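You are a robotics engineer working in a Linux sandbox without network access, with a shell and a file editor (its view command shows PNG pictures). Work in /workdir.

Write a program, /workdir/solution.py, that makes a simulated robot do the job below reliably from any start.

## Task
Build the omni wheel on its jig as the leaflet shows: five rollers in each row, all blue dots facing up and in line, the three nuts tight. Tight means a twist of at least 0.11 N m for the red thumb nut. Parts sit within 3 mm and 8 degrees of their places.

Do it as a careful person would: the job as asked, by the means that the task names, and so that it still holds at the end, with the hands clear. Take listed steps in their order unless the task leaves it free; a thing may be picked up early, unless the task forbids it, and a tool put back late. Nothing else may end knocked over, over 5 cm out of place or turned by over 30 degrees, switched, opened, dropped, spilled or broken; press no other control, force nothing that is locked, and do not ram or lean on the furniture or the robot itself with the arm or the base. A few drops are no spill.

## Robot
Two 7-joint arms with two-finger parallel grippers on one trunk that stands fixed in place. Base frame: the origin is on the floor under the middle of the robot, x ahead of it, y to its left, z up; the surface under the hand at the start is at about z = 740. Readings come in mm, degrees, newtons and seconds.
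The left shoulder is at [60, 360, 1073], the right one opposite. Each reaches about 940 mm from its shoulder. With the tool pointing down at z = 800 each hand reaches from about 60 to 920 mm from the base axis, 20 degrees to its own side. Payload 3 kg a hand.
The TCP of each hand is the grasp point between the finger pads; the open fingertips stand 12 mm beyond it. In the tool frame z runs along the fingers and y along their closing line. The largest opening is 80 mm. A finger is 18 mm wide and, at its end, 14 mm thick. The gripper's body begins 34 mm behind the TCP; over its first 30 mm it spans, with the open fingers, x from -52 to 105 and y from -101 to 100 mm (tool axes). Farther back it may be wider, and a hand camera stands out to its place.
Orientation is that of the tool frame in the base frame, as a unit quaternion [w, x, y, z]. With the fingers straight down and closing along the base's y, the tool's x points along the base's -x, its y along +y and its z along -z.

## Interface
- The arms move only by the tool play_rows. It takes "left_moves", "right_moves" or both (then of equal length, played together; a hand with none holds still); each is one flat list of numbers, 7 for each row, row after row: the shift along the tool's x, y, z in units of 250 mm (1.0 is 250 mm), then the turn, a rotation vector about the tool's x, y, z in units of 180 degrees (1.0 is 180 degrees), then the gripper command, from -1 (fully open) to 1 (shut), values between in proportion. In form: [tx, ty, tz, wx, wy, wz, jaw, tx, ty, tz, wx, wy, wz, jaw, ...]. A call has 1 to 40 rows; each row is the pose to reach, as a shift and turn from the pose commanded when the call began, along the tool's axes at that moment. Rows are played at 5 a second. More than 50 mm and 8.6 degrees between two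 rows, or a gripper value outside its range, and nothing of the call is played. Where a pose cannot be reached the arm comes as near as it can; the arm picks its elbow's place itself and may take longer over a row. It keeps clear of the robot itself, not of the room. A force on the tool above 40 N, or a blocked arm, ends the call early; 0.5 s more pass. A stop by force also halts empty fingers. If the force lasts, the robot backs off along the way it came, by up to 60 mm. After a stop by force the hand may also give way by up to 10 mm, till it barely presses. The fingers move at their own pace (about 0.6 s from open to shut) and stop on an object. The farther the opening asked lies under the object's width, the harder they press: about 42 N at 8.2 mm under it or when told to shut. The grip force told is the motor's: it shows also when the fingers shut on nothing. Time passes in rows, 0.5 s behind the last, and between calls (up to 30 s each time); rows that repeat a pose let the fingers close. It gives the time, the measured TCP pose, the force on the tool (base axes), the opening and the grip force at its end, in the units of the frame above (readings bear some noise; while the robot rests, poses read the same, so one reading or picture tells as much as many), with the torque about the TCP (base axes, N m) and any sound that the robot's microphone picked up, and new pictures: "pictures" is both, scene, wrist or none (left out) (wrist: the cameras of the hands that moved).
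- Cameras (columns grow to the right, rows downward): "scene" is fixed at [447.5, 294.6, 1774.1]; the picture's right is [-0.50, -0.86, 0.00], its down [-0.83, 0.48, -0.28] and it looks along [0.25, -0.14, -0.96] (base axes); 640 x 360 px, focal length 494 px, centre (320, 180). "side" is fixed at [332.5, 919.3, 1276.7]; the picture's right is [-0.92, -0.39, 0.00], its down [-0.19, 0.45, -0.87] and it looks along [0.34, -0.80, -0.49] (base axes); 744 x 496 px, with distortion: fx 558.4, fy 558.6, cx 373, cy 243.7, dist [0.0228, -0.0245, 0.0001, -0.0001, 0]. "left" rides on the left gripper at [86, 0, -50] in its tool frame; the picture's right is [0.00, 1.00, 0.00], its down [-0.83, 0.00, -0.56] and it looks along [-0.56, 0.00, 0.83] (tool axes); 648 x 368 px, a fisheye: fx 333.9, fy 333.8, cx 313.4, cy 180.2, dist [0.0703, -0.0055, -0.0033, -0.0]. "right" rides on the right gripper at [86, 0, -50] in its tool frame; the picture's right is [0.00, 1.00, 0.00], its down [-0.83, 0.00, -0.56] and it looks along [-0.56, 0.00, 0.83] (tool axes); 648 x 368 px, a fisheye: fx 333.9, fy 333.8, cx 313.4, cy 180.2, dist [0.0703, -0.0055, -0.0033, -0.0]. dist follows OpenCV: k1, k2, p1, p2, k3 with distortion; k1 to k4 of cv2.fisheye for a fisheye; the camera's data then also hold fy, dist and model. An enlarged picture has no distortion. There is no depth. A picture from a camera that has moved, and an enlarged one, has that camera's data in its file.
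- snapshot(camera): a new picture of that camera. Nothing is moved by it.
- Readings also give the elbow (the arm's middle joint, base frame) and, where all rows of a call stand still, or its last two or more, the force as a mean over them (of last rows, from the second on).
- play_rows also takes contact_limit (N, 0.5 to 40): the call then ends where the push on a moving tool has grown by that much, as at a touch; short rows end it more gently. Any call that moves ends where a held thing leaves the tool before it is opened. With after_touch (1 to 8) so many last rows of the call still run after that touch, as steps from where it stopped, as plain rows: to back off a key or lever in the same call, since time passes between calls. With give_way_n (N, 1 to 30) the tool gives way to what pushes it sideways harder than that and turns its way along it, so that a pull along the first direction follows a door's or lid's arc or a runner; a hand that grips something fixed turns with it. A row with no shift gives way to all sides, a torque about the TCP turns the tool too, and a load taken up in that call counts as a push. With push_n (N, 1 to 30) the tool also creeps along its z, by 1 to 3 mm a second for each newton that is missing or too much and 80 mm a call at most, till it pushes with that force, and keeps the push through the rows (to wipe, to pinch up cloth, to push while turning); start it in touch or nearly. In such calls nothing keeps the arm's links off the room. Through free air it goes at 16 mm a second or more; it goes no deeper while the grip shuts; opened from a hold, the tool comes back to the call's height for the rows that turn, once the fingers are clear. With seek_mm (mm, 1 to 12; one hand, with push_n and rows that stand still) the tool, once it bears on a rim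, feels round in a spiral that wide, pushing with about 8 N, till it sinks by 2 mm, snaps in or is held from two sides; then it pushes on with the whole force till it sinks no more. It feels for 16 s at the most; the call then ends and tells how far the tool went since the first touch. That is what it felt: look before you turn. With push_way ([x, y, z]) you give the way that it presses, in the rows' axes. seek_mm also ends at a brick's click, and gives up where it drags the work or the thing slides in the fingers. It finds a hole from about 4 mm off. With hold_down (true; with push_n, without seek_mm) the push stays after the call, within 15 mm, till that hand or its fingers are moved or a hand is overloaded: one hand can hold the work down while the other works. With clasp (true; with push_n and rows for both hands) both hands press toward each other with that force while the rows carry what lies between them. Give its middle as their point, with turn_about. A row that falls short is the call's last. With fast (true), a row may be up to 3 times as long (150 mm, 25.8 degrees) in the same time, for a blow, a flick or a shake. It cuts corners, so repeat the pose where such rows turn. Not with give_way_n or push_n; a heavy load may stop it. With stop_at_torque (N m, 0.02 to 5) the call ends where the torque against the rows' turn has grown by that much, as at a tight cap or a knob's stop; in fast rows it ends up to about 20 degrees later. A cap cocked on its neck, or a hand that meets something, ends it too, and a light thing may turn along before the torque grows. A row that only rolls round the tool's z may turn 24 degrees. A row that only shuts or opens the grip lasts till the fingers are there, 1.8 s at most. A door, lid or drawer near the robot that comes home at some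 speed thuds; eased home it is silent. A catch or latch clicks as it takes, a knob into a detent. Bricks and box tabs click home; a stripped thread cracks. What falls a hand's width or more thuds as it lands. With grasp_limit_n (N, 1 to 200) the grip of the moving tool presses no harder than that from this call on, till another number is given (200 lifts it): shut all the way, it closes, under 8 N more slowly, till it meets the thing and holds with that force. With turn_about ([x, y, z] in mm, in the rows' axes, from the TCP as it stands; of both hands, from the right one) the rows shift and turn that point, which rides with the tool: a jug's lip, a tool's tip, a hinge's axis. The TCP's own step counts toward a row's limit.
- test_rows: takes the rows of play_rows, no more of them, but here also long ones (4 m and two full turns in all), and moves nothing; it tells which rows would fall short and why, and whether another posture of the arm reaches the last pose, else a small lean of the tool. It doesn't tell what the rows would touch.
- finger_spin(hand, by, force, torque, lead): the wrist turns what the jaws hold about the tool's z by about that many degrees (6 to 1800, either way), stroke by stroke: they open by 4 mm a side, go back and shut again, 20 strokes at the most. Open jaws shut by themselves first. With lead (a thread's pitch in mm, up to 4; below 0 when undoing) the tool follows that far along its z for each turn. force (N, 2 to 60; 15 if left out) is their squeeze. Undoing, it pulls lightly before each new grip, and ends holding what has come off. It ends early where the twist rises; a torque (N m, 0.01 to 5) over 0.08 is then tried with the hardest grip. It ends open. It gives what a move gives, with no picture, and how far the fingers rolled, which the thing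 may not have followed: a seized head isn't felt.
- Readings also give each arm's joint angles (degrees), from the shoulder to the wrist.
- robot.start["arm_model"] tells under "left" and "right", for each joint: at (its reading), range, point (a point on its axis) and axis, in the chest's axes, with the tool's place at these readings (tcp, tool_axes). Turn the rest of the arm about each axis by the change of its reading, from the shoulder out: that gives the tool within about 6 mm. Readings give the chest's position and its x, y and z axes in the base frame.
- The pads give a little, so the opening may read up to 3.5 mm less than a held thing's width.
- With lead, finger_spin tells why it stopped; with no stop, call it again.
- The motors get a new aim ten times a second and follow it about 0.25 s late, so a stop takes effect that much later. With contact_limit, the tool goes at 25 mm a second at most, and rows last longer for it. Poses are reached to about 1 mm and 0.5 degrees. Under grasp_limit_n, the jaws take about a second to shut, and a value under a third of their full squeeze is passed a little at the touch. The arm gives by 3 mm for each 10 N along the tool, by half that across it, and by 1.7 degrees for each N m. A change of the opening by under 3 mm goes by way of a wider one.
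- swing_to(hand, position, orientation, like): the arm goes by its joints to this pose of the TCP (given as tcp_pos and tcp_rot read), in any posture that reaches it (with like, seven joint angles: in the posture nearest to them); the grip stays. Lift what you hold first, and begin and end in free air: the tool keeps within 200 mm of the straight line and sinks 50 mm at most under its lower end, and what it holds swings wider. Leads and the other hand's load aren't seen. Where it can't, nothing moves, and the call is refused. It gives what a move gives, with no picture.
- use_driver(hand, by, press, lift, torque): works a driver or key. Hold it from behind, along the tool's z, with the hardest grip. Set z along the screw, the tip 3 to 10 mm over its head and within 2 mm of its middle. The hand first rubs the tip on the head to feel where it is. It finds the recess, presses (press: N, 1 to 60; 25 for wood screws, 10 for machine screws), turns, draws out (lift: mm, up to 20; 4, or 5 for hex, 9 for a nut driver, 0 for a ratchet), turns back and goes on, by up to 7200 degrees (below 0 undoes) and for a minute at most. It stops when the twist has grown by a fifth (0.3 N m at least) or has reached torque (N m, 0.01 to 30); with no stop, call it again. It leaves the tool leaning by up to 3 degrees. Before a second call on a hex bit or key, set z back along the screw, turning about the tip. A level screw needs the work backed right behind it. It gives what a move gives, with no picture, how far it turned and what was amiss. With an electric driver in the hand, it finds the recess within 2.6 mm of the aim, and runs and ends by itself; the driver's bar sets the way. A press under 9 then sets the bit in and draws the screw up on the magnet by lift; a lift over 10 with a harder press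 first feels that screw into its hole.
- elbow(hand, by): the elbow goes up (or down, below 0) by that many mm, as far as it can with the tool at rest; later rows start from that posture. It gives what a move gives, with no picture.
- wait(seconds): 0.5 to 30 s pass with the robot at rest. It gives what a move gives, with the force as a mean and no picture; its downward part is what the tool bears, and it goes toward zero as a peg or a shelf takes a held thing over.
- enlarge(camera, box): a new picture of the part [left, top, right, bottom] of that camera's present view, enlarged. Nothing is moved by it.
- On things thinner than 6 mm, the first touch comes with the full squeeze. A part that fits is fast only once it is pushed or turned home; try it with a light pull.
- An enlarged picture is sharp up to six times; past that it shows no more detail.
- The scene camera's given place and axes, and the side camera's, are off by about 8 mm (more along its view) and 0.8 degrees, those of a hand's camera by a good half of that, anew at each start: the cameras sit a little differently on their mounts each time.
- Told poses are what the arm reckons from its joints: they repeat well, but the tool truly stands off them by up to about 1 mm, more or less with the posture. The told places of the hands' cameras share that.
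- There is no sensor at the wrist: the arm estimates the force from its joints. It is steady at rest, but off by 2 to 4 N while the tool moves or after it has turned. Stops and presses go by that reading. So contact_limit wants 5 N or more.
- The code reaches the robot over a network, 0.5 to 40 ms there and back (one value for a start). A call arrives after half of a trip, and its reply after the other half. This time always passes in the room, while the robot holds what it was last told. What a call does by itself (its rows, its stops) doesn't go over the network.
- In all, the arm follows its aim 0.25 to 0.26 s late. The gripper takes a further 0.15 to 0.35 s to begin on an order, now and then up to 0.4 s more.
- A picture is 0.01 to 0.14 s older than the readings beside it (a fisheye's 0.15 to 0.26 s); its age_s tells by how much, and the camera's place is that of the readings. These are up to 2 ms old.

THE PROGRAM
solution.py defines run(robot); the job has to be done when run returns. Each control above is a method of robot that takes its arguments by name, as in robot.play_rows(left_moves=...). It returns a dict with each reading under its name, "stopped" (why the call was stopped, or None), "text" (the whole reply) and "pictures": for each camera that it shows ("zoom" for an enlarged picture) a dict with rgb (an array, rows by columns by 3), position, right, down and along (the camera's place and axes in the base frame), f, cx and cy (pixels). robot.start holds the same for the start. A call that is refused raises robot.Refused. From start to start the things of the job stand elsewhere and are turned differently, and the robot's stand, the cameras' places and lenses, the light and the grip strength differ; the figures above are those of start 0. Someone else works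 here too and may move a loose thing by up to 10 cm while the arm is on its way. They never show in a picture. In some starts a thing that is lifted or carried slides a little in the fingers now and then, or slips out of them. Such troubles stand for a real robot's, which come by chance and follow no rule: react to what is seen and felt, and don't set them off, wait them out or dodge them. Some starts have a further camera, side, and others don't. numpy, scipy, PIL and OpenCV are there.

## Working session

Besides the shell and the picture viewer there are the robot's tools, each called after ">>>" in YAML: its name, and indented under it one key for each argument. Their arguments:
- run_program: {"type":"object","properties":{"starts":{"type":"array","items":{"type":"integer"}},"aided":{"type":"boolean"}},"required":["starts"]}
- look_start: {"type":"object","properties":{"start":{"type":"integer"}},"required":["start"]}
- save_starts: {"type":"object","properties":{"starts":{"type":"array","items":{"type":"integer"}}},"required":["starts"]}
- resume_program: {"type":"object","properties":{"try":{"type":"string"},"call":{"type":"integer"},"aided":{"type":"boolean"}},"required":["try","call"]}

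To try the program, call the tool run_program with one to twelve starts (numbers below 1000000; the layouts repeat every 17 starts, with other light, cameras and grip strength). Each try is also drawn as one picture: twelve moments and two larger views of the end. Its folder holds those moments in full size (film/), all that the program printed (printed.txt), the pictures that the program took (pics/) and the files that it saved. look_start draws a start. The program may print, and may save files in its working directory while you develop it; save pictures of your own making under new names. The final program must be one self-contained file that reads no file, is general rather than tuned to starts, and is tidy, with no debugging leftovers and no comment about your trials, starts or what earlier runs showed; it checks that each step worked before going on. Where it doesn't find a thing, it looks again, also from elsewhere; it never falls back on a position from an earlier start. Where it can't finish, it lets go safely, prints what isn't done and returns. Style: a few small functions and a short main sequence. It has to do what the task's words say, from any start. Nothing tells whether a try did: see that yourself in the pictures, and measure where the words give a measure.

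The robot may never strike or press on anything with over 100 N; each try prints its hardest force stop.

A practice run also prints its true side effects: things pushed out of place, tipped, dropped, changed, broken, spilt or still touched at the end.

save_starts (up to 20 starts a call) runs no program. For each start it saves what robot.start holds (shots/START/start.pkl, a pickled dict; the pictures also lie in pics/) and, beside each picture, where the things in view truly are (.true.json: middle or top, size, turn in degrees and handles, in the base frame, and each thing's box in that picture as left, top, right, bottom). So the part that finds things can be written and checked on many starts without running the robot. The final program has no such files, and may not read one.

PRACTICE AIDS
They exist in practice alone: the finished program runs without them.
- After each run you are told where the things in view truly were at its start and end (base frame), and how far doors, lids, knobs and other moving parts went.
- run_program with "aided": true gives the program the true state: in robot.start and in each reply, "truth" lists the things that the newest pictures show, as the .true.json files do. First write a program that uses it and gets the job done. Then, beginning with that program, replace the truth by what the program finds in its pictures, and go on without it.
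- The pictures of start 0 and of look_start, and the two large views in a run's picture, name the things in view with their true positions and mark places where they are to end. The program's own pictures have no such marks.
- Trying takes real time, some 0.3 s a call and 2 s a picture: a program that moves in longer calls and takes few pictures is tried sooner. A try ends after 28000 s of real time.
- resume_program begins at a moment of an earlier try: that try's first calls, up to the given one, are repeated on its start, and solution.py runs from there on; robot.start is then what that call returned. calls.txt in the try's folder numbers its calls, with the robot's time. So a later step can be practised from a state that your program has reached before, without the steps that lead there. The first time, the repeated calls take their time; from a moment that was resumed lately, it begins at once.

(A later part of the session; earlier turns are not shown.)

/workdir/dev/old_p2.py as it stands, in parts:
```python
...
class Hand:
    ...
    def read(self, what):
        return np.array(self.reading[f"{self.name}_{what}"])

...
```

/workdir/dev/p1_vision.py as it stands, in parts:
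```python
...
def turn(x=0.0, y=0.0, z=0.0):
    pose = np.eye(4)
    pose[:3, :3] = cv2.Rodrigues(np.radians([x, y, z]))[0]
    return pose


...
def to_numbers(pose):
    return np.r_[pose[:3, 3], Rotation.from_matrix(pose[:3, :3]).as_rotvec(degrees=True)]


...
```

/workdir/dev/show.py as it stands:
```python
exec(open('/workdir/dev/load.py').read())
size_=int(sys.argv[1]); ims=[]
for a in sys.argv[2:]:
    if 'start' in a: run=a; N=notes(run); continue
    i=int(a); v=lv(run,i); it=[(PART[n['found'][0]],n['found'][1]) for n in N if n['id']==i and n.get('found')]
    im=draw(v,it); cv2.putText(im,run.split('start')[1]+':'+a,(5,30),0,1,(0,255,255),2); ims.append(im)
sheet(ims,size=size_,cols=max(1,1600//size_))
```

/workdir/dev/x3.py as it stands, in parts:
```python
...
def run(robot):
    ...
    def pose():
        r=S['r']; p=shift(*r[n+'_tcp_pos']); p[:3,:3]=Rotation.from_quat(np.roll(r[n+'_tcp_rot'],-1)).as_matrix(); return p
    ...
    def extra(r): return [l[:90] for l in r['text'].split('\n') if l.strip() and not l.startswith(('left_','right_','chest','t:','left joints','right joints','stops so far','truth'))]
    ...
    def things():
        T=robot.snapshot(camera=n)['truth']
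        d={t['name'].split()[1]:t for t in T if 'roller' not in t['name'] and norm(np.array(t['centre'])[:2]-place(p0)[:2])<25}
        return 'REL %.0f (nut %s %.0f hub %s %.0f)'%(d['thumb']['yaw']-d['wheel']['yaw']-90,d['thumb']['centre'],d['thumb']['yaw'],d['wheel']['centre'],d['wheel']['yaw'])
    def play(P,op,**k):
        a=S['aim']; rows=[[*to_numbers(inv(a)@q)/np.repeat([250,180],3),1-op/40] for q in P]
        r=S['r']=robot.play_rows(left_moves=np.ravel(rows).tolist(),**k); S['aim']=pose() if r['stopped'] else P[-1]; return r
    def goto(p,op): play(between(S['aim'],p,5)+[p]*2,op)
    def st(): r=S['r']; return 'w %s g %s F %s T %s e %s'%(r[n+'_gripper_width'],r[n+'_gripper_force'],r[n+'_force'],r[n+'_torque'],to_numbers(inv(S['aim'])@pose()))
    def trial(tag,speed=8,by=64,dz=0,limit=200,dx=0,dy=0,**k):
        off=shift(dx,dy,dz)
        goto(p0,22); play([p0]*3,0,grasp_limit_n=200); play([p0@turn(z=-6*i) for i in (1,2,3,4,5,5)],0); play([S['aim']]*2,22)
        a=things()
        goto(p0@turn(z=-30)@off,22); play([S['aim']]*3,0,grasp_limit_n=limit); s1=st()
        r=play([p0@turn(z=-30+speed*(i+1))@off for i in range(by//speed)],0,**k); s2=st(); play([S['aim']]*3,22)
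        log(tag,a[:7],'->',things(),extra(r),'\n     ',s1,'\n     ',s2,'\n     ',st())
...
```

```bash
cd /workdir; cat runs/014_start11/printed.txt | cut -c1-300
```

```text
REL 99 (nut [665.0, 49.0, 817.0] 97 hub [674.0, 30.0, 791.0] -92) [[  0.39   0.92  -0.01 664.5 ]
 [  0.92  -0.39  -0.01  48.3 ]
 [ -0.01  -0.    -1.   824.5 ]
 [  0.     0.     0.     1.  ]] w 22.2 g 0.1 F [-2.4, 1.1, 1.6] T [-0.39, 0.06, 0.03] e [ 0.  0. -0.  0.  0.  0.]
base REL 113 -> REL 64 (nut [665.0, 49.0, 817.0] 62 hub [673.0, 30.0, 791.0] -92) [] 
      w 12.8 g 39.1 F [-1.0, -1.7, -0.5] T [0.5, -0.14, -0.07] e [ 0.19  0.3  -0.3   0.   -0.11  0.02] 
      w 13.2 g 39.0 F [1.3, 2.2, 1.2] T [-0.06, 0.01, 0.2] e [ 0.38  1.44 -0.1  -0.12 -0.2  -0.34] 
      w 22.2 g 0.1 F [-0.4, -0.4, 1.0] T [-0.02, 0.16, 0.14] e [ 0.32 -0.4   0.1  -0.12 -0.2   0.07]
slow REL 65  -> REL 63 (nut [665.0, 48.0, 817.0] 61 hub [673.0, 30.0, 791.0] -92) [] 
      w 12.8 g 38.9 F [0.4, -2.2, -0.4] T [0.43, 0.05, -0.16] e [ 0.3  -0.09  0.2   0.12 -0.34 -0.09] 
      w 13.2 g 38.9 F [2.2, 2.7, 0.7] T [-0.11, -0.12, 0.26] e [ 0.43  1.12  0.2  -0.1   0.06 -0.5 ] 
      w 22.2 g 0.0 F [-0.7, 1.1, 0.9] T [-0.08, 0.01, 0.02] e [ 0.49  0.14  0.2  -0.1   0.06 -0.08]
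quick REL 64  -> REL 61 (nut [665.0, 48.0, 817.0] 59 hub [673.0, 30.0, 791.0] -92) [] 
      w 12.8 g 38.8 F [-0.4, -1.0, -0.1] T [0.32, -0.04, -0.06] e [ 0.31 -0.29 -0.2   0.   -0.11 -0.09] 
      w 13.0 g 38.6 F [1.6, 4.0, 1.5] T [-0.16, 0.06, 0.24] e [ 0.83  1.22 -0.2  -0.06 -0.1   0.07] 
      w 22.0 g 0.0 F [0.3, 1.4, 1.7] T [-0.12, 0.08, 0.07] e [-0.27  0.09 -0.1  -0.06 -0.1   0.07]
long REL 63  -> REL 60 (nut [665.0, 48.0, 817.0] 59 hub [673.0, 30.0, 791.0] -91) [] 
      w 12.8 g 38.7 F [-0.7, -2.5, -0.8] T [0.39, -0.06, -0.08] e [ 0.31 -0.29  0.1   0.   -0.23  0.25] 
      w 13.0 g 38.8 F [-1.0, 2.4, 2.0] T [-0.43, -0.03, -0.1] e [-0.86 -0.09 -0.5   0.04 -0.11  0.18] 
      w 21.8 g 0.0 F [-2.5, 2.8, 2.3] T [-0.39, -0.21, 0.1] e [-0.05  0.36 -0.4   0.11  0.04  0.18]
deep REL 62  -> REL 60 (nut [665.0, 48.0, 817.0] 58 hub [673.0, 30.0, 791.0] -92) [] 
      w 13.0 g 38.8 F [0.4, -1.2, -0.2] T [0.23, 0.18, -0.04] e [ 0.   -0.1  -0.4  -0.    0.11  0.25] 
      w 13.0 g 38.9 F [0.8, 3.4, 1.1] T [-0.19, -0.09, 0.24] e [ 0.16  0.99 -0.7  -0.29  0.18 -0.34] 
      w 22.0 g 0.1 F [-1.2, 0.2, 1.1] T [-0.15, -0.01, 0.06] e [ 0.36 -0.04 -0.6  -0.28 -0.23  0.07]
high REL 63  -> REL 62 (nut [665.0, 48.0, 817.0] 60 hub [673.0, 30.0, 791.0] -92) [] 
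      w 12.8 g 39.3 F [0.0, -1.8, 0.7] T [0.27, -0.03, -0.29] e [ 0.31 -0.29 -0.2   0.12 -0.34  0.14] 
      w 13.0 g 39.1 F [0.8, 2.0, 1.2] T [-0.08, -0.01, 0.26] e [ 0.39  0.99 -0.2  -0.34 -0.33 -0.34] 
      w 22.0 g 0.1 F [-0.9, 0.6, 0.6] T [-0.18, 0.07, 0.15] e [ 0.27 -0.09 -0.2   0.    0.    0.07]
10N REL 63  -> REL 63 (nut [664.0, 48.0, 817.0] 62 hub [673.0, 30.0, 791.0] -91) [] 
      w 13.2 g 11.0 F [-0.6, -0.5, -0.5] T [0.25, -0.14, -0.1] e [ 0.21 -0.3   0.    0.   -0.23  0.14] 
      w 13.8 g 10.9 F [1.2, 1.3, 0.7] T [-0.06, -0.16, 0.06] e [ 0.13  0.63  0.2  -0.12 -0.2  -0.08] 
      w 21.8 g 0.0 F [-0.5, -0.1, 0.8] T [0.15, -0.06, -0.12] e [ 0.18 -0.36 -0.2  -0.12 -0.2  -0.08]
20N REL 64  -> REL 64 (nut [665.0, 48.0, 817.0] 62 hub [673.0, 30.0, 791.0] -92) [] 
      w 13.0 g 18.2 F [0.8, -1.6, -0.9] T [0.28, 0.08, -0.12] e [ 0.31 -0.29 -0.1  -0.    0.11  0.14] 
      w 13.5 g 20.2 F [1.3, 3.4, 1.3] T [-0.15, 0.07, 0.19] e [ 0.61  0.77 -0.4  -0.2   0.12 -0.18] 
      w 21.5 g 0.0 F [0.1, 0.7, 1.0] T [-0.04, 0.02, 0.02] e [-0.31 -0.27  0.   -0.29  0.18 -0.08]
30N REL 64  -> REL 64 (nut [665.0, 48.0, 817.0] 62 hub [673.0, 30.0, 791.0] -92) [] 
      w 13.0 g 27.6 F [0.6, -0.6, -1.1] T [0.19, -0.01, -0.12] e [ 0.02 -0.7  -0.2  -0.    0.11  0.14] 
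      w 13.5 g 28.4 F [2.0, 1.9, 0.8] T [0.03, 0.11, 0.14] e [ 0.35  0.63  0.   -0.1   0.06 -0.34] 
      w 22.2 g 0.1 F [-0.5, -0.2, 1.3] T [0.02, 0.03, 0.1] e [-0.45 -0.01 -0.1  -0.1   0.06  0.17]
dx4 REL 64  -> REL 63 (nut [665.0, 48.0, 817.0] 61 hub [673.0, 30.0, 791.0] -92) [] 
      w 12.8 g 39.4 F [0.3, -3.0, -0.8] T [0.39, 0.01, -0.05] e [ 0.2   0.    0.    0.   -0.11  0.02] 
      w 13.2 g 38.5 F [2.8, 1.4, 0.6] T [-0.07, -0.03, 0.4] e [ 0.59  0.92 -0.1  -0.12 -0.2  -0.18] 
      w 22.2 g 0.2 F [-1.3, -0.2, 1.0] T [-0.12, -0.08, 0.14] e [-0.2  -0.17  0.   -0.12 -0.2  -0.08]
dx7 REL 63  -> REL 63 (nut [667.0, 46.0, 817.0] 61 hub [675.0, 28.0, 791.0] -92) ['stopped in row 8 (left hand): the held thing left the tool; the commanded pose is now the '] 
      w 12.8 g 38.9 F [0.5, -3.4, -0.6] T [0.45, 0.02, -0.03] e [ 0.21 -0.12 -0.1   0.   -0.23 -0.09] 
      w 0.0 g 30.4 F [-2.0, 1.2, 1.0] T [0.13, -0.03, -0.04] e [ 0.  0. -0. -0.  0.  0.] 
      w 22.0 g 0.0 F [-1.4, -0.2, 1.8] T [0.01, -0.15, -0.03] e [-1.    0.04  0.09  0.   -0.   -0.15]
probe 22 0.03 turned 12 stopped in row 5 (left hand): the torque grew by the amount asked; the commanded pose is now the measured one w 22.0 g 0.1 F [1.4, -0.3, -0.3] T [0.23, 0.05, 0.11] e [ 0. -0.  0.  0. -0.  0.]
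probe 22 0.05 turned 3 stopped in row 3 (left hand): the torque grew by the amount asked; the commanded pose is now the measured one w 22.0 g 0.0 F [2.4, 0.3, 0.6] T [-0.05, 0.13, 0.09] e [ 0. -0.  0.  0.  0.  0.]
probe 22 0.08 turned 10 stopped in row 3 (left hand): the torque grew by the amount asked; the commanded pose is now the measured one w 22.0 g 0.0 F [-1.7, -0.1, -0.9] T [-0.16, -0.02, 0.03] e [0. 0. 0. 0. 0. 0.]
probe 22 0.11 turned 60 None w 22.0 g 0.0 F [-2.5, 2.6, 2.0] T [-0.33, -0.13, 0.0] e [-0.12  0.39 -0.6   0.14 -0.21 -0.03]
probe 22 0.14 turned 60 None w 22.0 g 0.1 F [-1.8, 2.4, 2.4] T [-0.29, -0.19, -0.04] e [ 0.14 -0.03 -0.4  -0.07 -0.36 -0.03]
probe 22 0.17 turned 60 None w 22.0 g 0.0 F [-0.9, 2.3, -0.5] T [-0.57, -0.03, 0.15] e [-0.24  0.2   0.1   0.11  0.2  -0.19]
probe 22 0.2 turned 57 stopped in row 15 (left hand): the torque grew by the amount asked; the commanded pose is now the measured one w 22.0 g 0.0 F [-0.8, 1.2, 0.9] T [-0.35, -0.1, 0.03] e [ 0.  0.  0. -0.  0. -0.]
probe 22 0.24 turned 60 None w 22.0 g 0.2 F [-1.9, 2.4, 0.3] T [-0.35, 0.04, 0.13] e [-0.3  -0.65 -0.1   0.1  -0.06 -0.03]
probe 0 0.03 turned 3 stopped in row 2 (left hand): the torque grew by the amount asked; the commanded pose is now the measured one w 12.8 g 39.1 F [-0.8, -2.2, -0.1] T [0.0, -0.15, -0.1] e [ 0.  0.  0. -0. -0.  0.]
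probe 0 0.05 turned 4 stopped in row 3 (left hand): the torque grew by the amount asked; the commanded pose is now the measured one w 12.8 g 39.1 F [-0.3, 0.6, -0.6] T [-0.26, 0.1, -0.05] e [-0.  0.  0.  0.  0.  0.]
probe 0 0.08 turned 2 stopped in row 2 (left hand): the torque grew by the amount asked; the commanded pose is now the measured one w 12.8 g 38.5 F [-0.8, -0.8, 1.0] T [0.07, 0.14, 0.13] e [ 0. -0. -0. -0.  0.  0.]
probe 0 0.11 turned 10 stopped in row 4 (left hand): the torque grew by the amount asked; the commanded pose is now the measured one w 12.8 g 40.0 F [-0.8, -0.1, 0.3] T [-0.23, -0.13, -0.11] e [-0.  0.  0. -0.  0.  0.]
probe 0 0.14 turned 12 stopped in row 5 (left hand): the torque grew by the amount asked; the commanded pose is now the measured one w 12.8 g 38.9 F [-1.0, 1.1, 0.3] T [-0.11, -0.18, -0.09] e [ 0. -0.  0.  0.  0.  0.]
probe 0 0.17 turned 8 stopped in row 4 (left hand): the torque grew by the amount asked; the commanded pose is now the measured one w 12.8 g 39.0 F [-2.2, -0.7, 0.4] T [0.01, -0.09, 0.03] e [ 0.  0.  0.  0.  0. -0.]
probe 0 0.2 turned 11 stopped in row 5 (left hand): the torque grew by the amount asked; the commanded pose is now the measured one w 12.8 g 39.0 F [-0.8, -0.6, 1.5] T [0.06, -0.07, 0.03] e [ 0. -0.  0.  0.  0. -0.]
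probe 0 0.24 turned 11 stopped in row 4 (left hand): the torque grew by the amount asked; the commanded pose is now the measured one w 12.8 g 38.7 F [-2.0, 0.0, 1.2] T [-0.15, -0.14, -0.03] e [0. 0. 0. 0. 0. 0.]
REL 63 (nut [666.0, 48.0, 817.0] 61 hub [675.0, 29.0, 791.0] -92)
```

```bash
cd /workdir/dev; python3 - <<'E'
s=open('x3.py').read()
s=s[:s.index("    def trial(")]+'''
    log(things(),st())
    for limit in (5,8,11,15,20,25,30,35,200):
        goto(p0@turn(z=-30),22); play([S['aim']]*3,0,grasp_limit_n=limit); s1=st()
        r=play([p0@turn(z=-30+8*(i+1)) for i in range(8)]+[p0@turn(z=34)]*4,0); s2=st(); play([S['aim']]*6,22)
        log(limit,'->',things(),extra(r),'\\n     ',s2,'\\n     ',st())
    for limit,tqs in ((20,(0.18,0.21,0.24,0.27,0.3)),(30,(0.24,0.28,0.32,0.36,0.4)),(200,(0.3,0.35,0.4,0.45,0.5))):
        for tq in tqs:
            goto(p0@turn(z=-30),22); play([S['aim']]*3,0,grasp_limit_n=limit); a=pose()
            r=play([p0@turn(z=-30+4*(i+1)) for i in range(15)],0,stop_at_torque=tq)
            log('probe',limit,tq,'turned %.0f'%to_numbers(inv(a)@pose())[5],st()); play([S['aim']]*2,22)
    log(things())
'''
open('x4.py','w').write(s)
E
cat p1_vision.py x4.py > ../solution.py; python3 -m py_compile ../solution.py
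```

```text
(no output)
```

>>> resume_program:
  try: "013_start11"
  call: 143
  aided: true

```text
start 11: the program ran to its end; ended at 617 s after 107 calls; force stops 0; side effects: none; picture: runs/015_start11/film.png
truly, at the start (base frame, mm): orange middle plate middle [747.0, 220.0, 774.0], turned -90.0 degrees; silver side plate middle [748.0, -160.0, 767.0], turned -90.0 degrees; black roller middle [614.0, 139.0, 759.0], turned -70.0 degrees; black roller middle [506.0, 369.0, 759.0], turned -36.0 degrees; black roller middle [522.0, 71.0, 759.0], turned -60.0 degrees; black roller middle [701.0, 336.0, 759.0], turned 80.0 degrees; black roller middle [474.0, 187.0, 751.0], turned 10.0 degrees; black roller middle [814.0, -32.0, 759.0], turned -24.0 degrees; black roller middle [516.0, -225.0, 759.0], turned 58.0 degrees; black roller middle [626.0, -257.0, 759.0], turned 77.0 degrees; black roller middle [615.0, -104.0, 759.0], turned -34.0 degrees; black roller middle [464.0, -90.0, 751.0], turned 69.0 degrees; red thumb nut middle [700.0, 85.0, 753.0], turned 38.0 degrees; red thumb nut middle [472.0, 232.0, 745.0], turned 111.0 degrees; red thumb nut middle [793.0, 87.0, 753.0], turned 120.0 degrees; silver wheel hub middle [674.0, 30.0, 791.0], turned -90.0 degrees
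truly, at the end (base frame, mm): orange middle plate middle [675.0, 29.0, 790.0], turned -92.0 degrees; silver side plate middle [676.0, 29.0, 807.0], turned -92.0 degrees; black roller middle [611.0, 138.0, 759.0], turned -70.0 degrees; black roller middle [416.0, 294.0, 751.0], turned -51.0 degrees; black roller middle [519.0, 69.0, 759.0], turned -60.0 degrees; black roller middle [698.0, 336.0, 759.0], turned 80.0 degrees; black roller middle [474.0, 187.0, 751.0], turned 10.0 degrees; black roller middle [813.0, -35.0, 759.0], turned -24.0 degrees; black roller middle [513.0, -224.0, 759.0], turned 58.0 degrees; black roller middle [623.0, -257.0, 759.0], turned 77.0 degrees; black roller middle [613.0, -107.0, 759.0], turned -34.0 degrees; black roller middle [464.0, -90.0, 751.0], turned 69.0 degrees; red thumb nut middle [700.0, 85.0, 753.0], turned 38.0 degrees; red thumb nut middle [472.0, 232.0, 745.0], turned 111.0 degrees; red thumb nut middle [665.0, 48.0, 817.0], turned 56.0 degrees; silver wheel hub middle [673.0, 30.0, 791.0], turned -92.0 degrees
2) [] 
      w 13.5 g 38.8 F [0.5, 4.8, 0.8] T [-0.28, 0.03, 0.11] e [ 1.06  1.22 -0.1  -0.1   0.06 -0.18] 
      w 22.5 g 0.0 F [-1.5, 1.7, 0.9] T [-0.13, -0.02, 0.01] e [-0.14  0.27 -0.7  -0.14  0.22 -0.18]
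35 -> REL 67 (nut [665.0, 48.0, 817.0] 65 hub [673.0, 30.0, 791.0] -92) [] 
      w 13.5 g 36.7 F [0.7, 2.7, 1.1] T [-0.05, -0.1, 0.13] e [ 0.3   1.17 -0.1  -0.14  0.22 -0.08] 
      w 22.5 g 0.0 F [-0.8, 0.5, 0.6] T [-0.11, -0.01, -0.1] e [ 0.05 -0.09 -0.2  -0.14  0.22 -0.08]
200 -> REL 62 (nut [665.0, 48.0, 817.0] 60 hub [673.0, 30.0, 791.0] -92) [] 
      w 13.0 g 38.8 F [0.6, 4.2, 0.0] T [-0.11, -0.09, 0.18] e [ 0.43  1.35 -0.4  -0.14  0.22 -0.08] 
      w 22.0 g 0.1 F [-0.9, 1.2, 0.5] T [-0.08, 0.03, 0.09] e [ 0.32 -0.17 -0.5  -0.14  0.22 -0.08]
probe 20 0.18 turned 10 w 13.0 g 17.7 F [-1.3, -0.8, -0.2] T [0.02, -0.21, 0.21] e [-0. -0. -0.  0.  0.  0.]
probe 20 0.21 turned 57 w 13.0 g 17.9 F [1.3, 3.9, 0.8] T [-0.57, 0.24, 0.14] e [-0.  0.  0. -0.  0.  0.]
probe 20 0.24 turned 15 w 13.2 g 18.0 F [0.6, 1.6, 0.9] T [-0.17, 0.04, 0.17] e [ 0.  0.  0. -0.  0.  0.]
probe 20 0.27 turned 22 w 13.5 g 19.5 F [-0.7, 3.0, 0.7] T [-0.18, -0.05, 0.11] e [ 0.  0. -0.  0. -0. -0.]
probe 20 0.3 turned 11 w 13.0 g 17.6 F [0.5, 0.4, -1.5] T [-0.11, 0.15, 0.23] e [ 0.  0. -0.  0.  0. -0.]
probe 30 0.24 turned 18 w 13.2 g 24.2 F [-0.4, 0.3, 1.9] T [0.15, -0.09, -0.03] e [-0. -0.  0.  0.  0.  0.]
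probe 30 0.28 turned 58 w 13.0 g 24.4 F [-0.8, 5.1, 1.6] T [-0.56, -0.15, 0.05] e [ 0. -0.  0. -0. -0.  0.]
probe 30 0.32 turned 60 w 13.0 g 23.7 F [-1.1, 8.0, 0.7] T [-0.7, -0.11, 0.11] e [ 0.51  0.9   0.8  -0.16 -0.04 -0.29]
probe 30 0.36 turned 60 w 13.0 g 22.9 F [0.9, 6.5, 1.7] T [-0.46, -0.1, 0.17] e [ 0.47  0.76  0.5  -0.2   0.11 -0.29]
probe 30 0.4 turned 60 w 13.0 g 23.0 F [2.8, 4.8, 1.8] T [-0.65, 0.11, 0.21] e [ 0.13  0.55  0.6  -0.1   0.06 -0.19]
probe 200 0.3 turned 24 w 13.2 g 38.6 F [-0.9, 1.4, -0.5] T [0.07, -0.01, 0.0] e [ 0. -0.  0. -0.  0. -0.]
probe 200 0.35 turned 13 w 12.8 g 39.2 F [-0.5, -1.2, -0.5] T [-0.09, 0.03, 0.12] e [ 0.  0.  0. -0. -0. -0.]
probe 200 0.4 turned 16 w 12.8 g 39.2 F [0.4, -0.1, 1.1] T [-0.07, -0.01, 0.14] e [-0.  0.  0.  0.  0.  0.]
probe 200 0.45 turned 60 w 12.8 g 39.2 F [2.8, 4.4, 1.6] T [-0.44, -0.02, 0.27] e [ 0.4   1.07 -0.1  -0.26  0.01 -0.29]
probe 200 0.5 turned 60 w 12.8 g 39.3 F [1.3, 4.2, 0.9] T [-0.51, 0.02, 0.36] e [ 0.1   1.   -0.4  -0.21 -0.14 -0.29]
REL 58 (nut [665.0, 48.0, 817.0] 56 hub [673.0, 30.0, 791.0] -92)
```

```bash
cd /workdir; cat runs/015_start11/printed.txt | cut -c1-300
```

```text
REL 99 (nut [665.0, 49.0, 817.0] 97 hub [674.0, 30.0, 791.0] -92) w 22.2 g 0.1 F [-2.4, 1.1, 1.6] T [-0.39, 0.06, 0.03] e [ 0.  0. -0.  0.  0.  0.]
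5 -> REL 98 (nut [664.0, 48.0, 817.0] 98 hub [673.0, 30.0, 791.0] -90) [] 
      w 13.5 g 2.0 F [0.7, 2.6, 0.2] T [0.0, -0.14, 0.01] e [ 0.62  0.55 -0.5  -0.22 -0.14 -0.08] 
      w 21.5 g 0.1 F [-1.5, 0.0, 0.4] T [0.04, -0.14, -0.02] e [ 0.18  0.09 -0.6  -0.22 -0.14 -0.08]
8 -> REL 98 (nut [664.0, 48.0, 817.0] 98 hub [673.0, 30.0, 791.0] -90) [] 
      w 13.5 g 5.3 F [-1.6, 3.2, 2.1] T [0.08, -0.02, -0.01] e [ 0.31  0.5  -0.8  -0.16 -0.04  0.07] 
      w 22.5 g 0.0 F [-0.5, -0.2, 1.8] T [-0.06, 0.02, 0.01] e [ 0.05 -0.09 -0.7  -0.16 -0.04  0.07]
11 -> REL 99 (nut [664.0, 48.0, 817.0] 98 hub [673.0, 30.0, 791.0] -91) [] 
      w 13.2 g 8.0 F [1.3, 3.8, -0.1] T [-0.17, 0.02, 0.08] e [ 0.17  0.54 -0.8  -0.2   0.12 -0.08] 
      w 22.2 g 0.1 F [-0.8, 1.3, 0.2] T [-0.17, -0.02, 0.01] e [ 0.23 -0.22 -0.3  -0.2   0.12 -0.08]
15 -> REL 98 (nut [665.0, 48.0, 817.0] 96 hub [674.0, 30.0, 791.0] -92) [] 
      w 13.0 g 14.8 F [-1.4, 4.5, 1.4] T [-0.02, -0.07, 0.02] e [ 0.61  0.99 -0.4  -0.29  0.18  0.07] 
      w 22.0 g 0.1 F [-2.1, 1.1, 1.2] T [-0.1, -0.15, -0.05] e [-0.45  0.22 -0.3  -0.29  0.18  0.07]
20 -> REL 89 (nut [665.0, 48.0, 817.0] 88 hub [673.0, 30.0, 791.0] -91) [] 
      w 13.2 g 19.3 F [0.2, 3.3, 1.2] T [-0.14, -0.12, 0.05] e [ 0.39  0.54 -0.6  -0.26  0.02  0.07] 
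      w 22.2 g 0.0 F [-1.2, 0.6, 1.2] T [-0.06, -0.03, 0.03] e [ 0.32 -0.4  -0.7  -0.26  0.02  0.07]
25 -> REL 85 (nut [665.0, 48.0, 817.0] 84 hub [673.0, 30.0, 791.0] -91) [] 
      w 13.5 g 22.3 F [0.4, 3.3, 1.2] T [-0.05, -0.07, 0.17] e [-0.15  0.94 -0.6  -0.31 -0.08 -0.08] 
      w 22.5 g 0.0 F [-0.9, 1.1, 0.8] T [-0.1, 0.0, 0.08] e [-0.09  0.18 -0.7   0.2  -0.12  0.07]
30 -> REL 72 (nut [665.0, 48.0, 817.0] 70 hub [673.0, 30.0, 791.0] -92) [] 
      w 13.5 g 38.8 F [0.5, 4.8, 0.8] T [-0.28, 0.03, 0.11] e [ 1.06  1.22 -0.1  -0.1   0.06 -0.18] 
      w 22.5 g 0.0 F [-1.5, 1.7, 0.9] T [-0.13, -0.02, 0.01] e [-0.14  0.27 -0.7  -0.14  0.22 -0.18]
35 -> REL 67 (nut [665.0, 48.0, 817.0] 65 hub [673.0, 30.0, 791.0] -92) [] 
      w 13.5 g 36.7 F [0.7, 2.7, 1.1] T [-0.05, -0.1, 0.13] e [ 0.3   1.17 -0.1  -0.14  0.22 -0.08] 
      w 22.5 g 0.0 F [-0.8, 0.5, 0.6] T [-0.11, -0.01, -0.1] e [ 0.05 -0.09 -0.2  -0.14  0.22 -0.08]
200 -> REL 62 (nut [665.0, 48.0, 817.0] 60 hub [673.0, 30.0, 791.0] -92) [] 
      w 13.0 g 38.8 F [0.6, 4.2, 0.0] T [-0.11, -0.09, 0.18] e [ 0.43  1.35 -0.4  -0.14  0.22 -0.08] 
      w 22.0 g 0.1 F [-0.9, 1.2, 0.5] T [-0.08, 0.03, 0.09] e [ 0.32 -0.17 -0.5  -0.14  0.22 -0.08]
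probe 20 0.18 turned 10 w 13.0 g 17.7 F [-1.3, -0.8, -0.2] T [0.02, -0.21, 0.21] e [-0. -0. -0.  0.  0.  0.]
probe 20 0.21 turned 57 w 13.0 g 17.9 F [1.3, 3.9, 0.8] T [-0.57, 0.24, 0.14] e [-0.  0.  0. -0.  0.  0.]
probe 20 0.24 turned 15 w 13.2 g 18.0 F [0.6, 1.6, 0.9] T [-0.17, 0.04, 0.17] e [ 0.  0.  0. -0.  0.  0.]
probe 20 0.27 turned 22 w 13.5 g 19.5 F [-0.7, 3.0, 0.7] T [-0.18, -0.05, 0.11] e [ 0.  0. -0.  0. -0. -0.]
probe 20 0.3 turned 11 w 13.0 g 17.6 F [0.5, 0.4, -1.5] T [-0.11, 0.15, 0.23] e [ 0.  0. -0.  0.  0. -0.]
probe 30 0.24 turned 18 w 13.2 g 24.2 F [-0.4, 0.3, 1.9] T [0.15, -0.09, -0.03] e [-0. -0.  0.  0.  0.  0.]
probe 30 0.28 turned 58 w 13.0 g 24.4 F [-0.8, 5.1, 1.6] T [-0.56, -0.15, 0.05] e [ 0. -0.  0. -0. -0.  0.]
probe 30 0.32 turned 60 w 13.0 g 23.7 F [-1.1, 8.0, 0.7] T [-0.7, -0.11, 0.11] e [ 0.51  0.9   0.8  -0.16 -0.04 -0.29]
probe 30 0.36 turned 60 w 13.0 g 22.9 F [0.9, 6.5, 1.7] T [-0.46, -0.1, 0.17] e [ 0.47  0.76  0.5  -0.2   0.11 -0.29]
probe 30 0.4 turned 60 w 13.0 g 23.0 F [2.8, 4.8, 1.8] T [-0.65, 0.11, 0.21] e [ 0.13  0.55  0.6  -0.1   0.06 -0.19]
probe 200 0.3 turned 24 w 13.2 g 38.6 F [-0.9, 1.4, -0.5] T [0.07, -0.01, 0.0] e [ 0. -0.  0. -0.  0. -0.]
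probe 200 0.35 turned 13 w 12.8 g 39.2 F [-0.5, -1.2, -0.5] T [-0.09, 0.03, 0.12] e [ 0.  0.  0. -0. -0. -0.]
probe 200 0.4 turned 16 w 12.8 g 39.2 F [0.4, -0.1, 1.1] T [-0.07, -0.01, 0.14] e [-0.  0.  0.  0.  0.  0.]
probe 200 0.45 turned 60 w 12.8 g 39.2 F [2.8, 4.4, 1.6] T [-0.44, -0.02, 0.27] e [ 0.4   1.07 -0.1  -0.26  0.01 -0.29]
probe 200 0.5 turned 60 w 12.8 g 39.3 F [1.3, 4.2, 0.9] T [-0.51, 0.02, 0.36] e [ 0.1   1.   -0.4  -0.21 -0.14 -0.29]
REL 58 (nut [665.0, 48.0, 817.0] 56 hub [673.0, 30.0, 791.0] -92)
```

```bash
cd /workdir; sed -n '/^\[3[789][0-9]/,/^\[5[0-9][0-9]/p' runs/012_start11/log.txt | cut -c1-220 | head -70; cat runs/012_start11/printed.txt | head
```

```text
[372|495]    rec v88 roller [416.  73. 751.] -> roller [ 416.4   72.3  751.  -264.5    0.1] 0.84
[382|506] PICKED roller left grip 0 w 33.0 [416.2  72.6 799.2 -84.5 179.9] J [14.3, 19.8, 20.7, 144.1, -22.9, 18.6, -29.0]
[386|513]   load v89 0.92 [-0.85 -1.78  0.02 -1.38 -0.    0.8 ]
[386|514]   wheel v90 0.92 [-0.29 -0.58  0.03  0.29]
[393|524]   lined [  0.22  -0.36 -15.2    0.32   0.05   0.18]
[395|529] FITTED roller 7 left twist -47 [ 0.16  0.14 -1.3   0.09 -0.07  0.18] F [-1.7, -0.6, 2.6]
[398|536]   SEAT 7 False v91 0.95 [ 0.34 -0.01  2.23 -0.17 -0.09 -0.09]
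[398|536] Trying again: the roller doesn't sit right.
[401|539]   SEAT 6 False v92 0.01 [-0.15  0.95 -0.61  0.13 -0.   -0.53]
[401|540]   SEAT 7 True v93 0.82 [-0.37  0.36  1.18 -0.1  -0.04 -0.14]
[401|542]   SEAT 8 True v94 0.86 [ 0.24  0.44  0.64  0.74 -0.01  0.04]
[401|543]   SEAT 9 False v95 0.02 [-0.37  1.24  0.03  0.05 -0.   -0.69]
[401|544]   SEAT 10 True v96 0.80 [-0.04 -0.32  0.3  -0.08 -0.   -0.2 ]
[401|546] SURVEY missing [0, 0, 0, 0] n 6
[401|546] PICK roller [ 516.3 -224.9  759.4 -212.1    0.1]
[406|550]   swing left 3.1s [ 0.32  0.25 -0.41  0.23 -0.34 -0.11] [-11.4, -44.5, -0.7, 167.0, -0.3, 57.3, -11.6] []
[409|554]    rec v98 roller [ 516. -225.  759.] -> roller [ 513.7 -223.7  759.1 -211.8    0.2] 0.95
[415|562] PICKED roller right grip 0 w 33.0 [ 513.5 -223.7  807.2  -31.8  179.8] J [-3.4, 19.5, 17.5, 141.5, -15.8, 20.6, 60.0]
[420|570]   load v99 1.00 [-0.1  -0.56 -0.45 -0.54  0.    0.24]
[420|572]   wheel v100 0.93 [-0.19 -0.77  0.09  0.22]
[424|578]   lined [  0.01  -0.09 -15.15  -0.22  -0.07  -0.11]
[426|582] FITTED roller 6 right twist 4 [ 0.37 -0.07 -0.15 -0.22 -0.07 -0.11] F [1.1, -1.2, 0.5]
[430|587]   SEAT 6 True v101 0.84 [-0.52 -0.13  0.26  0.03  0.02  0.09]
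[430|587] PICK roller [506.  368.6 759.4  53.6   0.2]
[435|593]   swing right 3.8s [ 0.    0.1   0.22  0.11  0.11 -0.11] [-11.0, -43.7, -0.6, 166.6, -0.6, 57.1, -11.2] []
[439|598]    rec v102 roller [506. 369. 759.] -> None
[439|598] Trying again: the roller is no longer there.
[442|603]    rec v104 roller [421. 305. 755.] -> roller [422.1 302.4 752.2  36.7   0.2] 0.9
[442|603] SURVEY missing [0, 0, 0, 0] n 5
[442|603] PICK roller [422.1 302.2 751.4  36.7   0.2]
[447|609]    rec v105 roller [422. 302. 751.] -> roller [422.1 301.9 751.6  36.7   0.1] 0.93
[453|617] PICKED roller left grip 0 w 33.0 [422.2 302.1 799.2  36.7 179.9] J [-14.8, 10.2, 19.0, 160.7, -19.5, 10.0, 59.9]
[459|627]   load v106 1.00 [ 1.73 -1.72  1.46  0.02 -0.    0.22]
[459|629]   wheel v107 0.87 [-0.41 -0.85  0.24  0.3 ]
[465|639]   lined [ -0.18   0.1  -15.23   0.32  -0.05  -0.17]
[467|648] FITTED roller 9 left twist -76 [ 0.33  0.05 -0.53  0.23 -0.12 -0.1 ] F [-0.6, 0.2, 0.6]
[470|657]   SEAT 9 True v108 0.78 [-0.18  0.83  0.09 -0.03  0.02  0.38]
[474|663]   SEAT 6 True v109 0.78 [-0.28  0.52  0.56  0.01 -0.01  0.44]
[474|665]   SEAT 7 True v110 0.82 [-0.37  0.41  0.63 -0.2  -0.01  0.39]
[474|666]   SEAT 8 True v111 0.92 [-0.22  0.73  0.73  0.57 -0.01  0.37]
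[474|668]   SEAT 9 True v112 0.74 [-0.71  0.09  1.01 -0.11 -0.01  0.38]
[474|670]   SEAT 10 True v113 0.79 [-0.21  0.74 -0.01 -0.01 -0.01  0.35]
[474|670] STEP side plate
[474|670] PICK side plate [ 747.2 -160.2  771.     0.     0. ]
[478|675]   swing left 3.3s [ 0.82 -0.05  0.09 -0.11 -0.11 -0.23] [-11.6, -44.6, -0.2, 167.1, -0.3, 57.4, -11.4] []
[483|682]    rec v114 side plate [ 747. -160.  771.] -> side plate [ 747.4 -160.5  771.2    0.     0.1] 0.99
[489|697] PICKED side plate right grip 0 w 55.8 [ 760.9 -150.7  808.1   36.   179.9] J [9.1, 52.3, 9.9, 79.0, -10.2, 49.4, -14.0]
[492|704]   load v115 0.92 [-1.65 -1.71 -0.22 -0.05 -0.09 -0.19]
[495|710]   lined [ -0.11   0.03 -19.03  -0.02   0.29  -0.31]
[497|719] FITTED side plate 11 right twist 4 [-0.3   0.25 -6.63 -0.02  0.29 -0.2 ] F [-0.5, 0.4, -1.4]
[500|730]   SEAT 11 False v116 0.93 [ 0.93  0.99  3.35 -1.82  2.52  0.65]
[398] Trying again: the roller doesn't sit right.
[439] Trying again: the roller is no longer there.
[500] Trying again: the side plate doesn't sit right.
[645] Trying again: no side plate is within reach.
[787] Trying again: no side plate is within reach.
[929] Trying again: no side plate is within reach.
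[1072] Trying again: no side plate is within reach.
[1215] Trying again: no side plate is within reach.
[1357] Trying again: no side plate is within reach.
aborted
```

```bash
cd /workdir; sed -n '/^\[500/,$p' runs/012_start11/log.txt | cut -c1-220 | head -12; grep -h -E "FITTED (side|middle)|SEAT (5|11) " runs/01[02]_*/log.txt | cut -c1-150; grep -h -A1 -E "FITTED (side|middle)" runs/011_*/log.txt | cut -c1-150; python3 dev/show.py 800 012_start11 115 116 117
```

```text
[500|730]   SEAT 11 False v116 0.93 [ 0.93  0.99  3.35 -1.82  2.52  0.65]
[500|730] Trying again: the side plate doesn't sit right.
[502|734]   SEAT 11 False v117 0.92 [ 0.8   0.82  3.   -1.84  2.56  0.63]
[510|747]   swing right 4.6s [-0.2  -0.5  -0.18  0.    0.11  0.  ] [-11.4, -43.6, -0.4, 166.6, -0.3, 57.2, -11.5] []
[524|771]   swing left 2.8s [-0.18  0.35  0.59 -0.    0.11 -0.11] [-11.5, -44.2, -0.4, 166.8, -0.4, 57.4, -11.5] []
[567|836]   swing right 4.5s [ 0.   -0.1  -0.08  0.23 -0.23  0.23] [-11.0, -43.9, -0.7, 166.8, -0.7, 56.9, -10.9] []
[583|855]   swing left 3.7s [ 0.32  0.45 -0.31  0.    0.    0.11] [-11.4, -44.4, -0.6, 166.9, -0.4, 57.5, -11.7] []
[597|878]   swing right 1.8s [ 0.1   0.1   0.12 -0.11 -0.23 -0.11] [-11.2, -43.9, -0.6, 166.8, -0.3, 57.0, -11.6] []
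[631|934]   swing left 2.3s [ 0.32  0.25  0.29  0.23 -0.23  0.11] [-13.5, -44.4, 1.6, 167.0, 1.6, 57.3, -13.3] []
[645|956] SURVEY missing [0, 0, 1, 0] n 3
[645|956] Trying again: no side plate is within reach.
[648|964]    rec v152 nut [453.  -8. 755.] -> nut [453.4  -4.2 748.9   0.    1.4] 0.87
[281|332] FITTED middle plate 5 left twist -15 [-0.16  0.36 -0.02  0.17 -0.08  0.18] F [1.2, 0.2, -1.2]
[284|336]   SEAT 5 True v74 0.91 [ 0.19 -0.06  0.21  0.14  0.03 -0.12]
[286|339]   SEAT 5 True v75 0.94 [ 0.34 -0.02  0.04  0.13  0.1  -0.14]
[436|606] FITTED side plate 11 left twist -53 [ 0.21  0.1  -7.04 -0.1  -0.08  0.27] F [0.4, 0.1, -1.2]
[439|615]   SEAT 11 True v103 0.90 [-0.17  0.09  0.17  0.1  -0.13  0.94]
[442|620]   SEAT 11 True v104 0.93 [ 0.01  0.37  0.15  0.12 -0.05  0.97]
[300|393] FITTED middle plate 5 left twist 29 [ 0.09  0.2  -0.52  0.08  0.19  0.04] F [0.5, 0.8, -2.2]
[303|399]   SEAT 5 True v78 0.86 [-0.51 -0.32  0.15  0.1   0.12 -0.01]
[306|402]   SEAT 5 True v79 0.92 [-0.16  0.07  0.09  0.18  0.18 -0.02]
[497|719] FITTED side plate 11 right twist 4 [-0.3   0.25 -6.63 -0.02  0.29 -0.2 ] F [-0.5, 0.4, -1.4]
[500|730]   SEAT 11 False v116 0.93 [ 0.93  0.99  3.35 -1.82  2.52  0.65]
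[502|734]   SEAT 11 False v117 0.92 [ 0.8   0.82  3.   -1.84  2.56  0.63]
[312|409] FITTED middle plate 5 left twist 61 [-0.42  0.37 -0.78  0.02 -0.13  0.  ] F [0.2, 0.2, 1.4]
[315|418]   SEAT 5 True v75 0.94 [0.53 0.35 0.14 0.15 0.03 1.03]
[318|422]   SEAT 5 True v76 0.93 [ 0.2   0.77  0.07  0.35 -0.12  1.03]
[244|298] FITTED middle plate 5 left twist 32 [ 0.19 -0.42 -0.72 -0.18 -0.23  0.12] F [2.6, -1.0, 0.4]
[247|303]   SEAT 5 True v71 0.86 [-0.28 -0.59  0.21  0.15 -0.07 -0.13]
[249|306]   SEAT 5 True v72 0.95 [-0.18 -0.38 -0.09  0.17  0.02 -0.16]
[421|589] FITTED side plate 11 right twist -30 [ 0.18  0.29 -7.32 -0.03 -0.06 -0.25] F [0.0, 1.4, -1.2]
[424|603]   SEAT 11 True v100 0.90 [0.2  0.59 0.23 0.03 0.03 0.25]
[426|607]   SEAT 11 True v101 0.92 [ 0.27  0.45 -0.05  0.05 -0.08  0.27]
[140|181] FITTED middle plate 0 left twist -15 [-0.23  0.27 -0.23  0.15  0.05 -0.16] F [0.1, 0.5, -0.7]
[144|186]   SEAT 0 True v33 0.90 [-0.65  0.26  0.23  0.16  0.02  0.18]
--
[183|251] FITTED side plate 1 left twist -53 [-0.19 -0.3  -7.55 -0.02  0.32  0.14] F [-0.2, 0.3, -1.0]
[186|257]   SEAT 1 True v39 0.90 [-0.28  0.02  0.5   0.11 -0.14  0.09]
--
[112|149] FITTED middle plate 0 left twist 29 [ 0.13 -0.82 -0.43 -0.11  0.07 -0.01] F [1.0, 0.4, -1.0]
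[115|153]   SEAT 0 True v34 0.86 [ 0.16 -0.51  0.06  0.1   0.06 -0.1 ]
--
[143|186] FITTED side plate 1 right twist 4 [ 0.27 -0.16 -7.05  0.38 -0.19 -0.01] F [0.1, 0.9, -1.3]
[146|190]   SEAT 1 True v38 0.90 [ 0.01 -0.19 -0.    0.19 -0.02 -0.22]
--
[155|195] FITTED middle plate 0 left twist 62 [-0.33  0.28 -0.57 -0.03 -0.02  0.21] F [-0.6, 1.2, -0.5]
[158|199]   SEAT 0 True v32 0.93 [ 0.39  0.36  0.    0.07 -0.11 -0.1 ]
--
[186|239] FITTED side plate 1 right twist 5 [ 0.28  0.22 -5.79  0.01 -0.19  0.06] F [-1.0, -1.6, -0.6]
[189|245]   SEAT 1 True v36 0.92 [ 0.2   0.45 -0.26  0.13 -0.11 -0.12]
--
[120|156] FITTED middle plate 0 left twist 29 [ 0.26  0.07 -0.38  0.07 -0.53  0.21] F [-1.3, 0.6, -0.8]
[123|160]   SEAT 0 True v32 0.87 [-0.17 -0.25  0.44 -0.03 -0.03 -0.25]
--
[147|188] FITTED side plate 1 right twist 4 [ 0.91 -0.07 -6.64  0.16  0.17  0.05] F [0.0, 1.1, -0.9]
[150|193]   SEAT 1 True v36 0.93 [ 0.42 -0.56  0.12  0.11 -0.06 -0.08]
```

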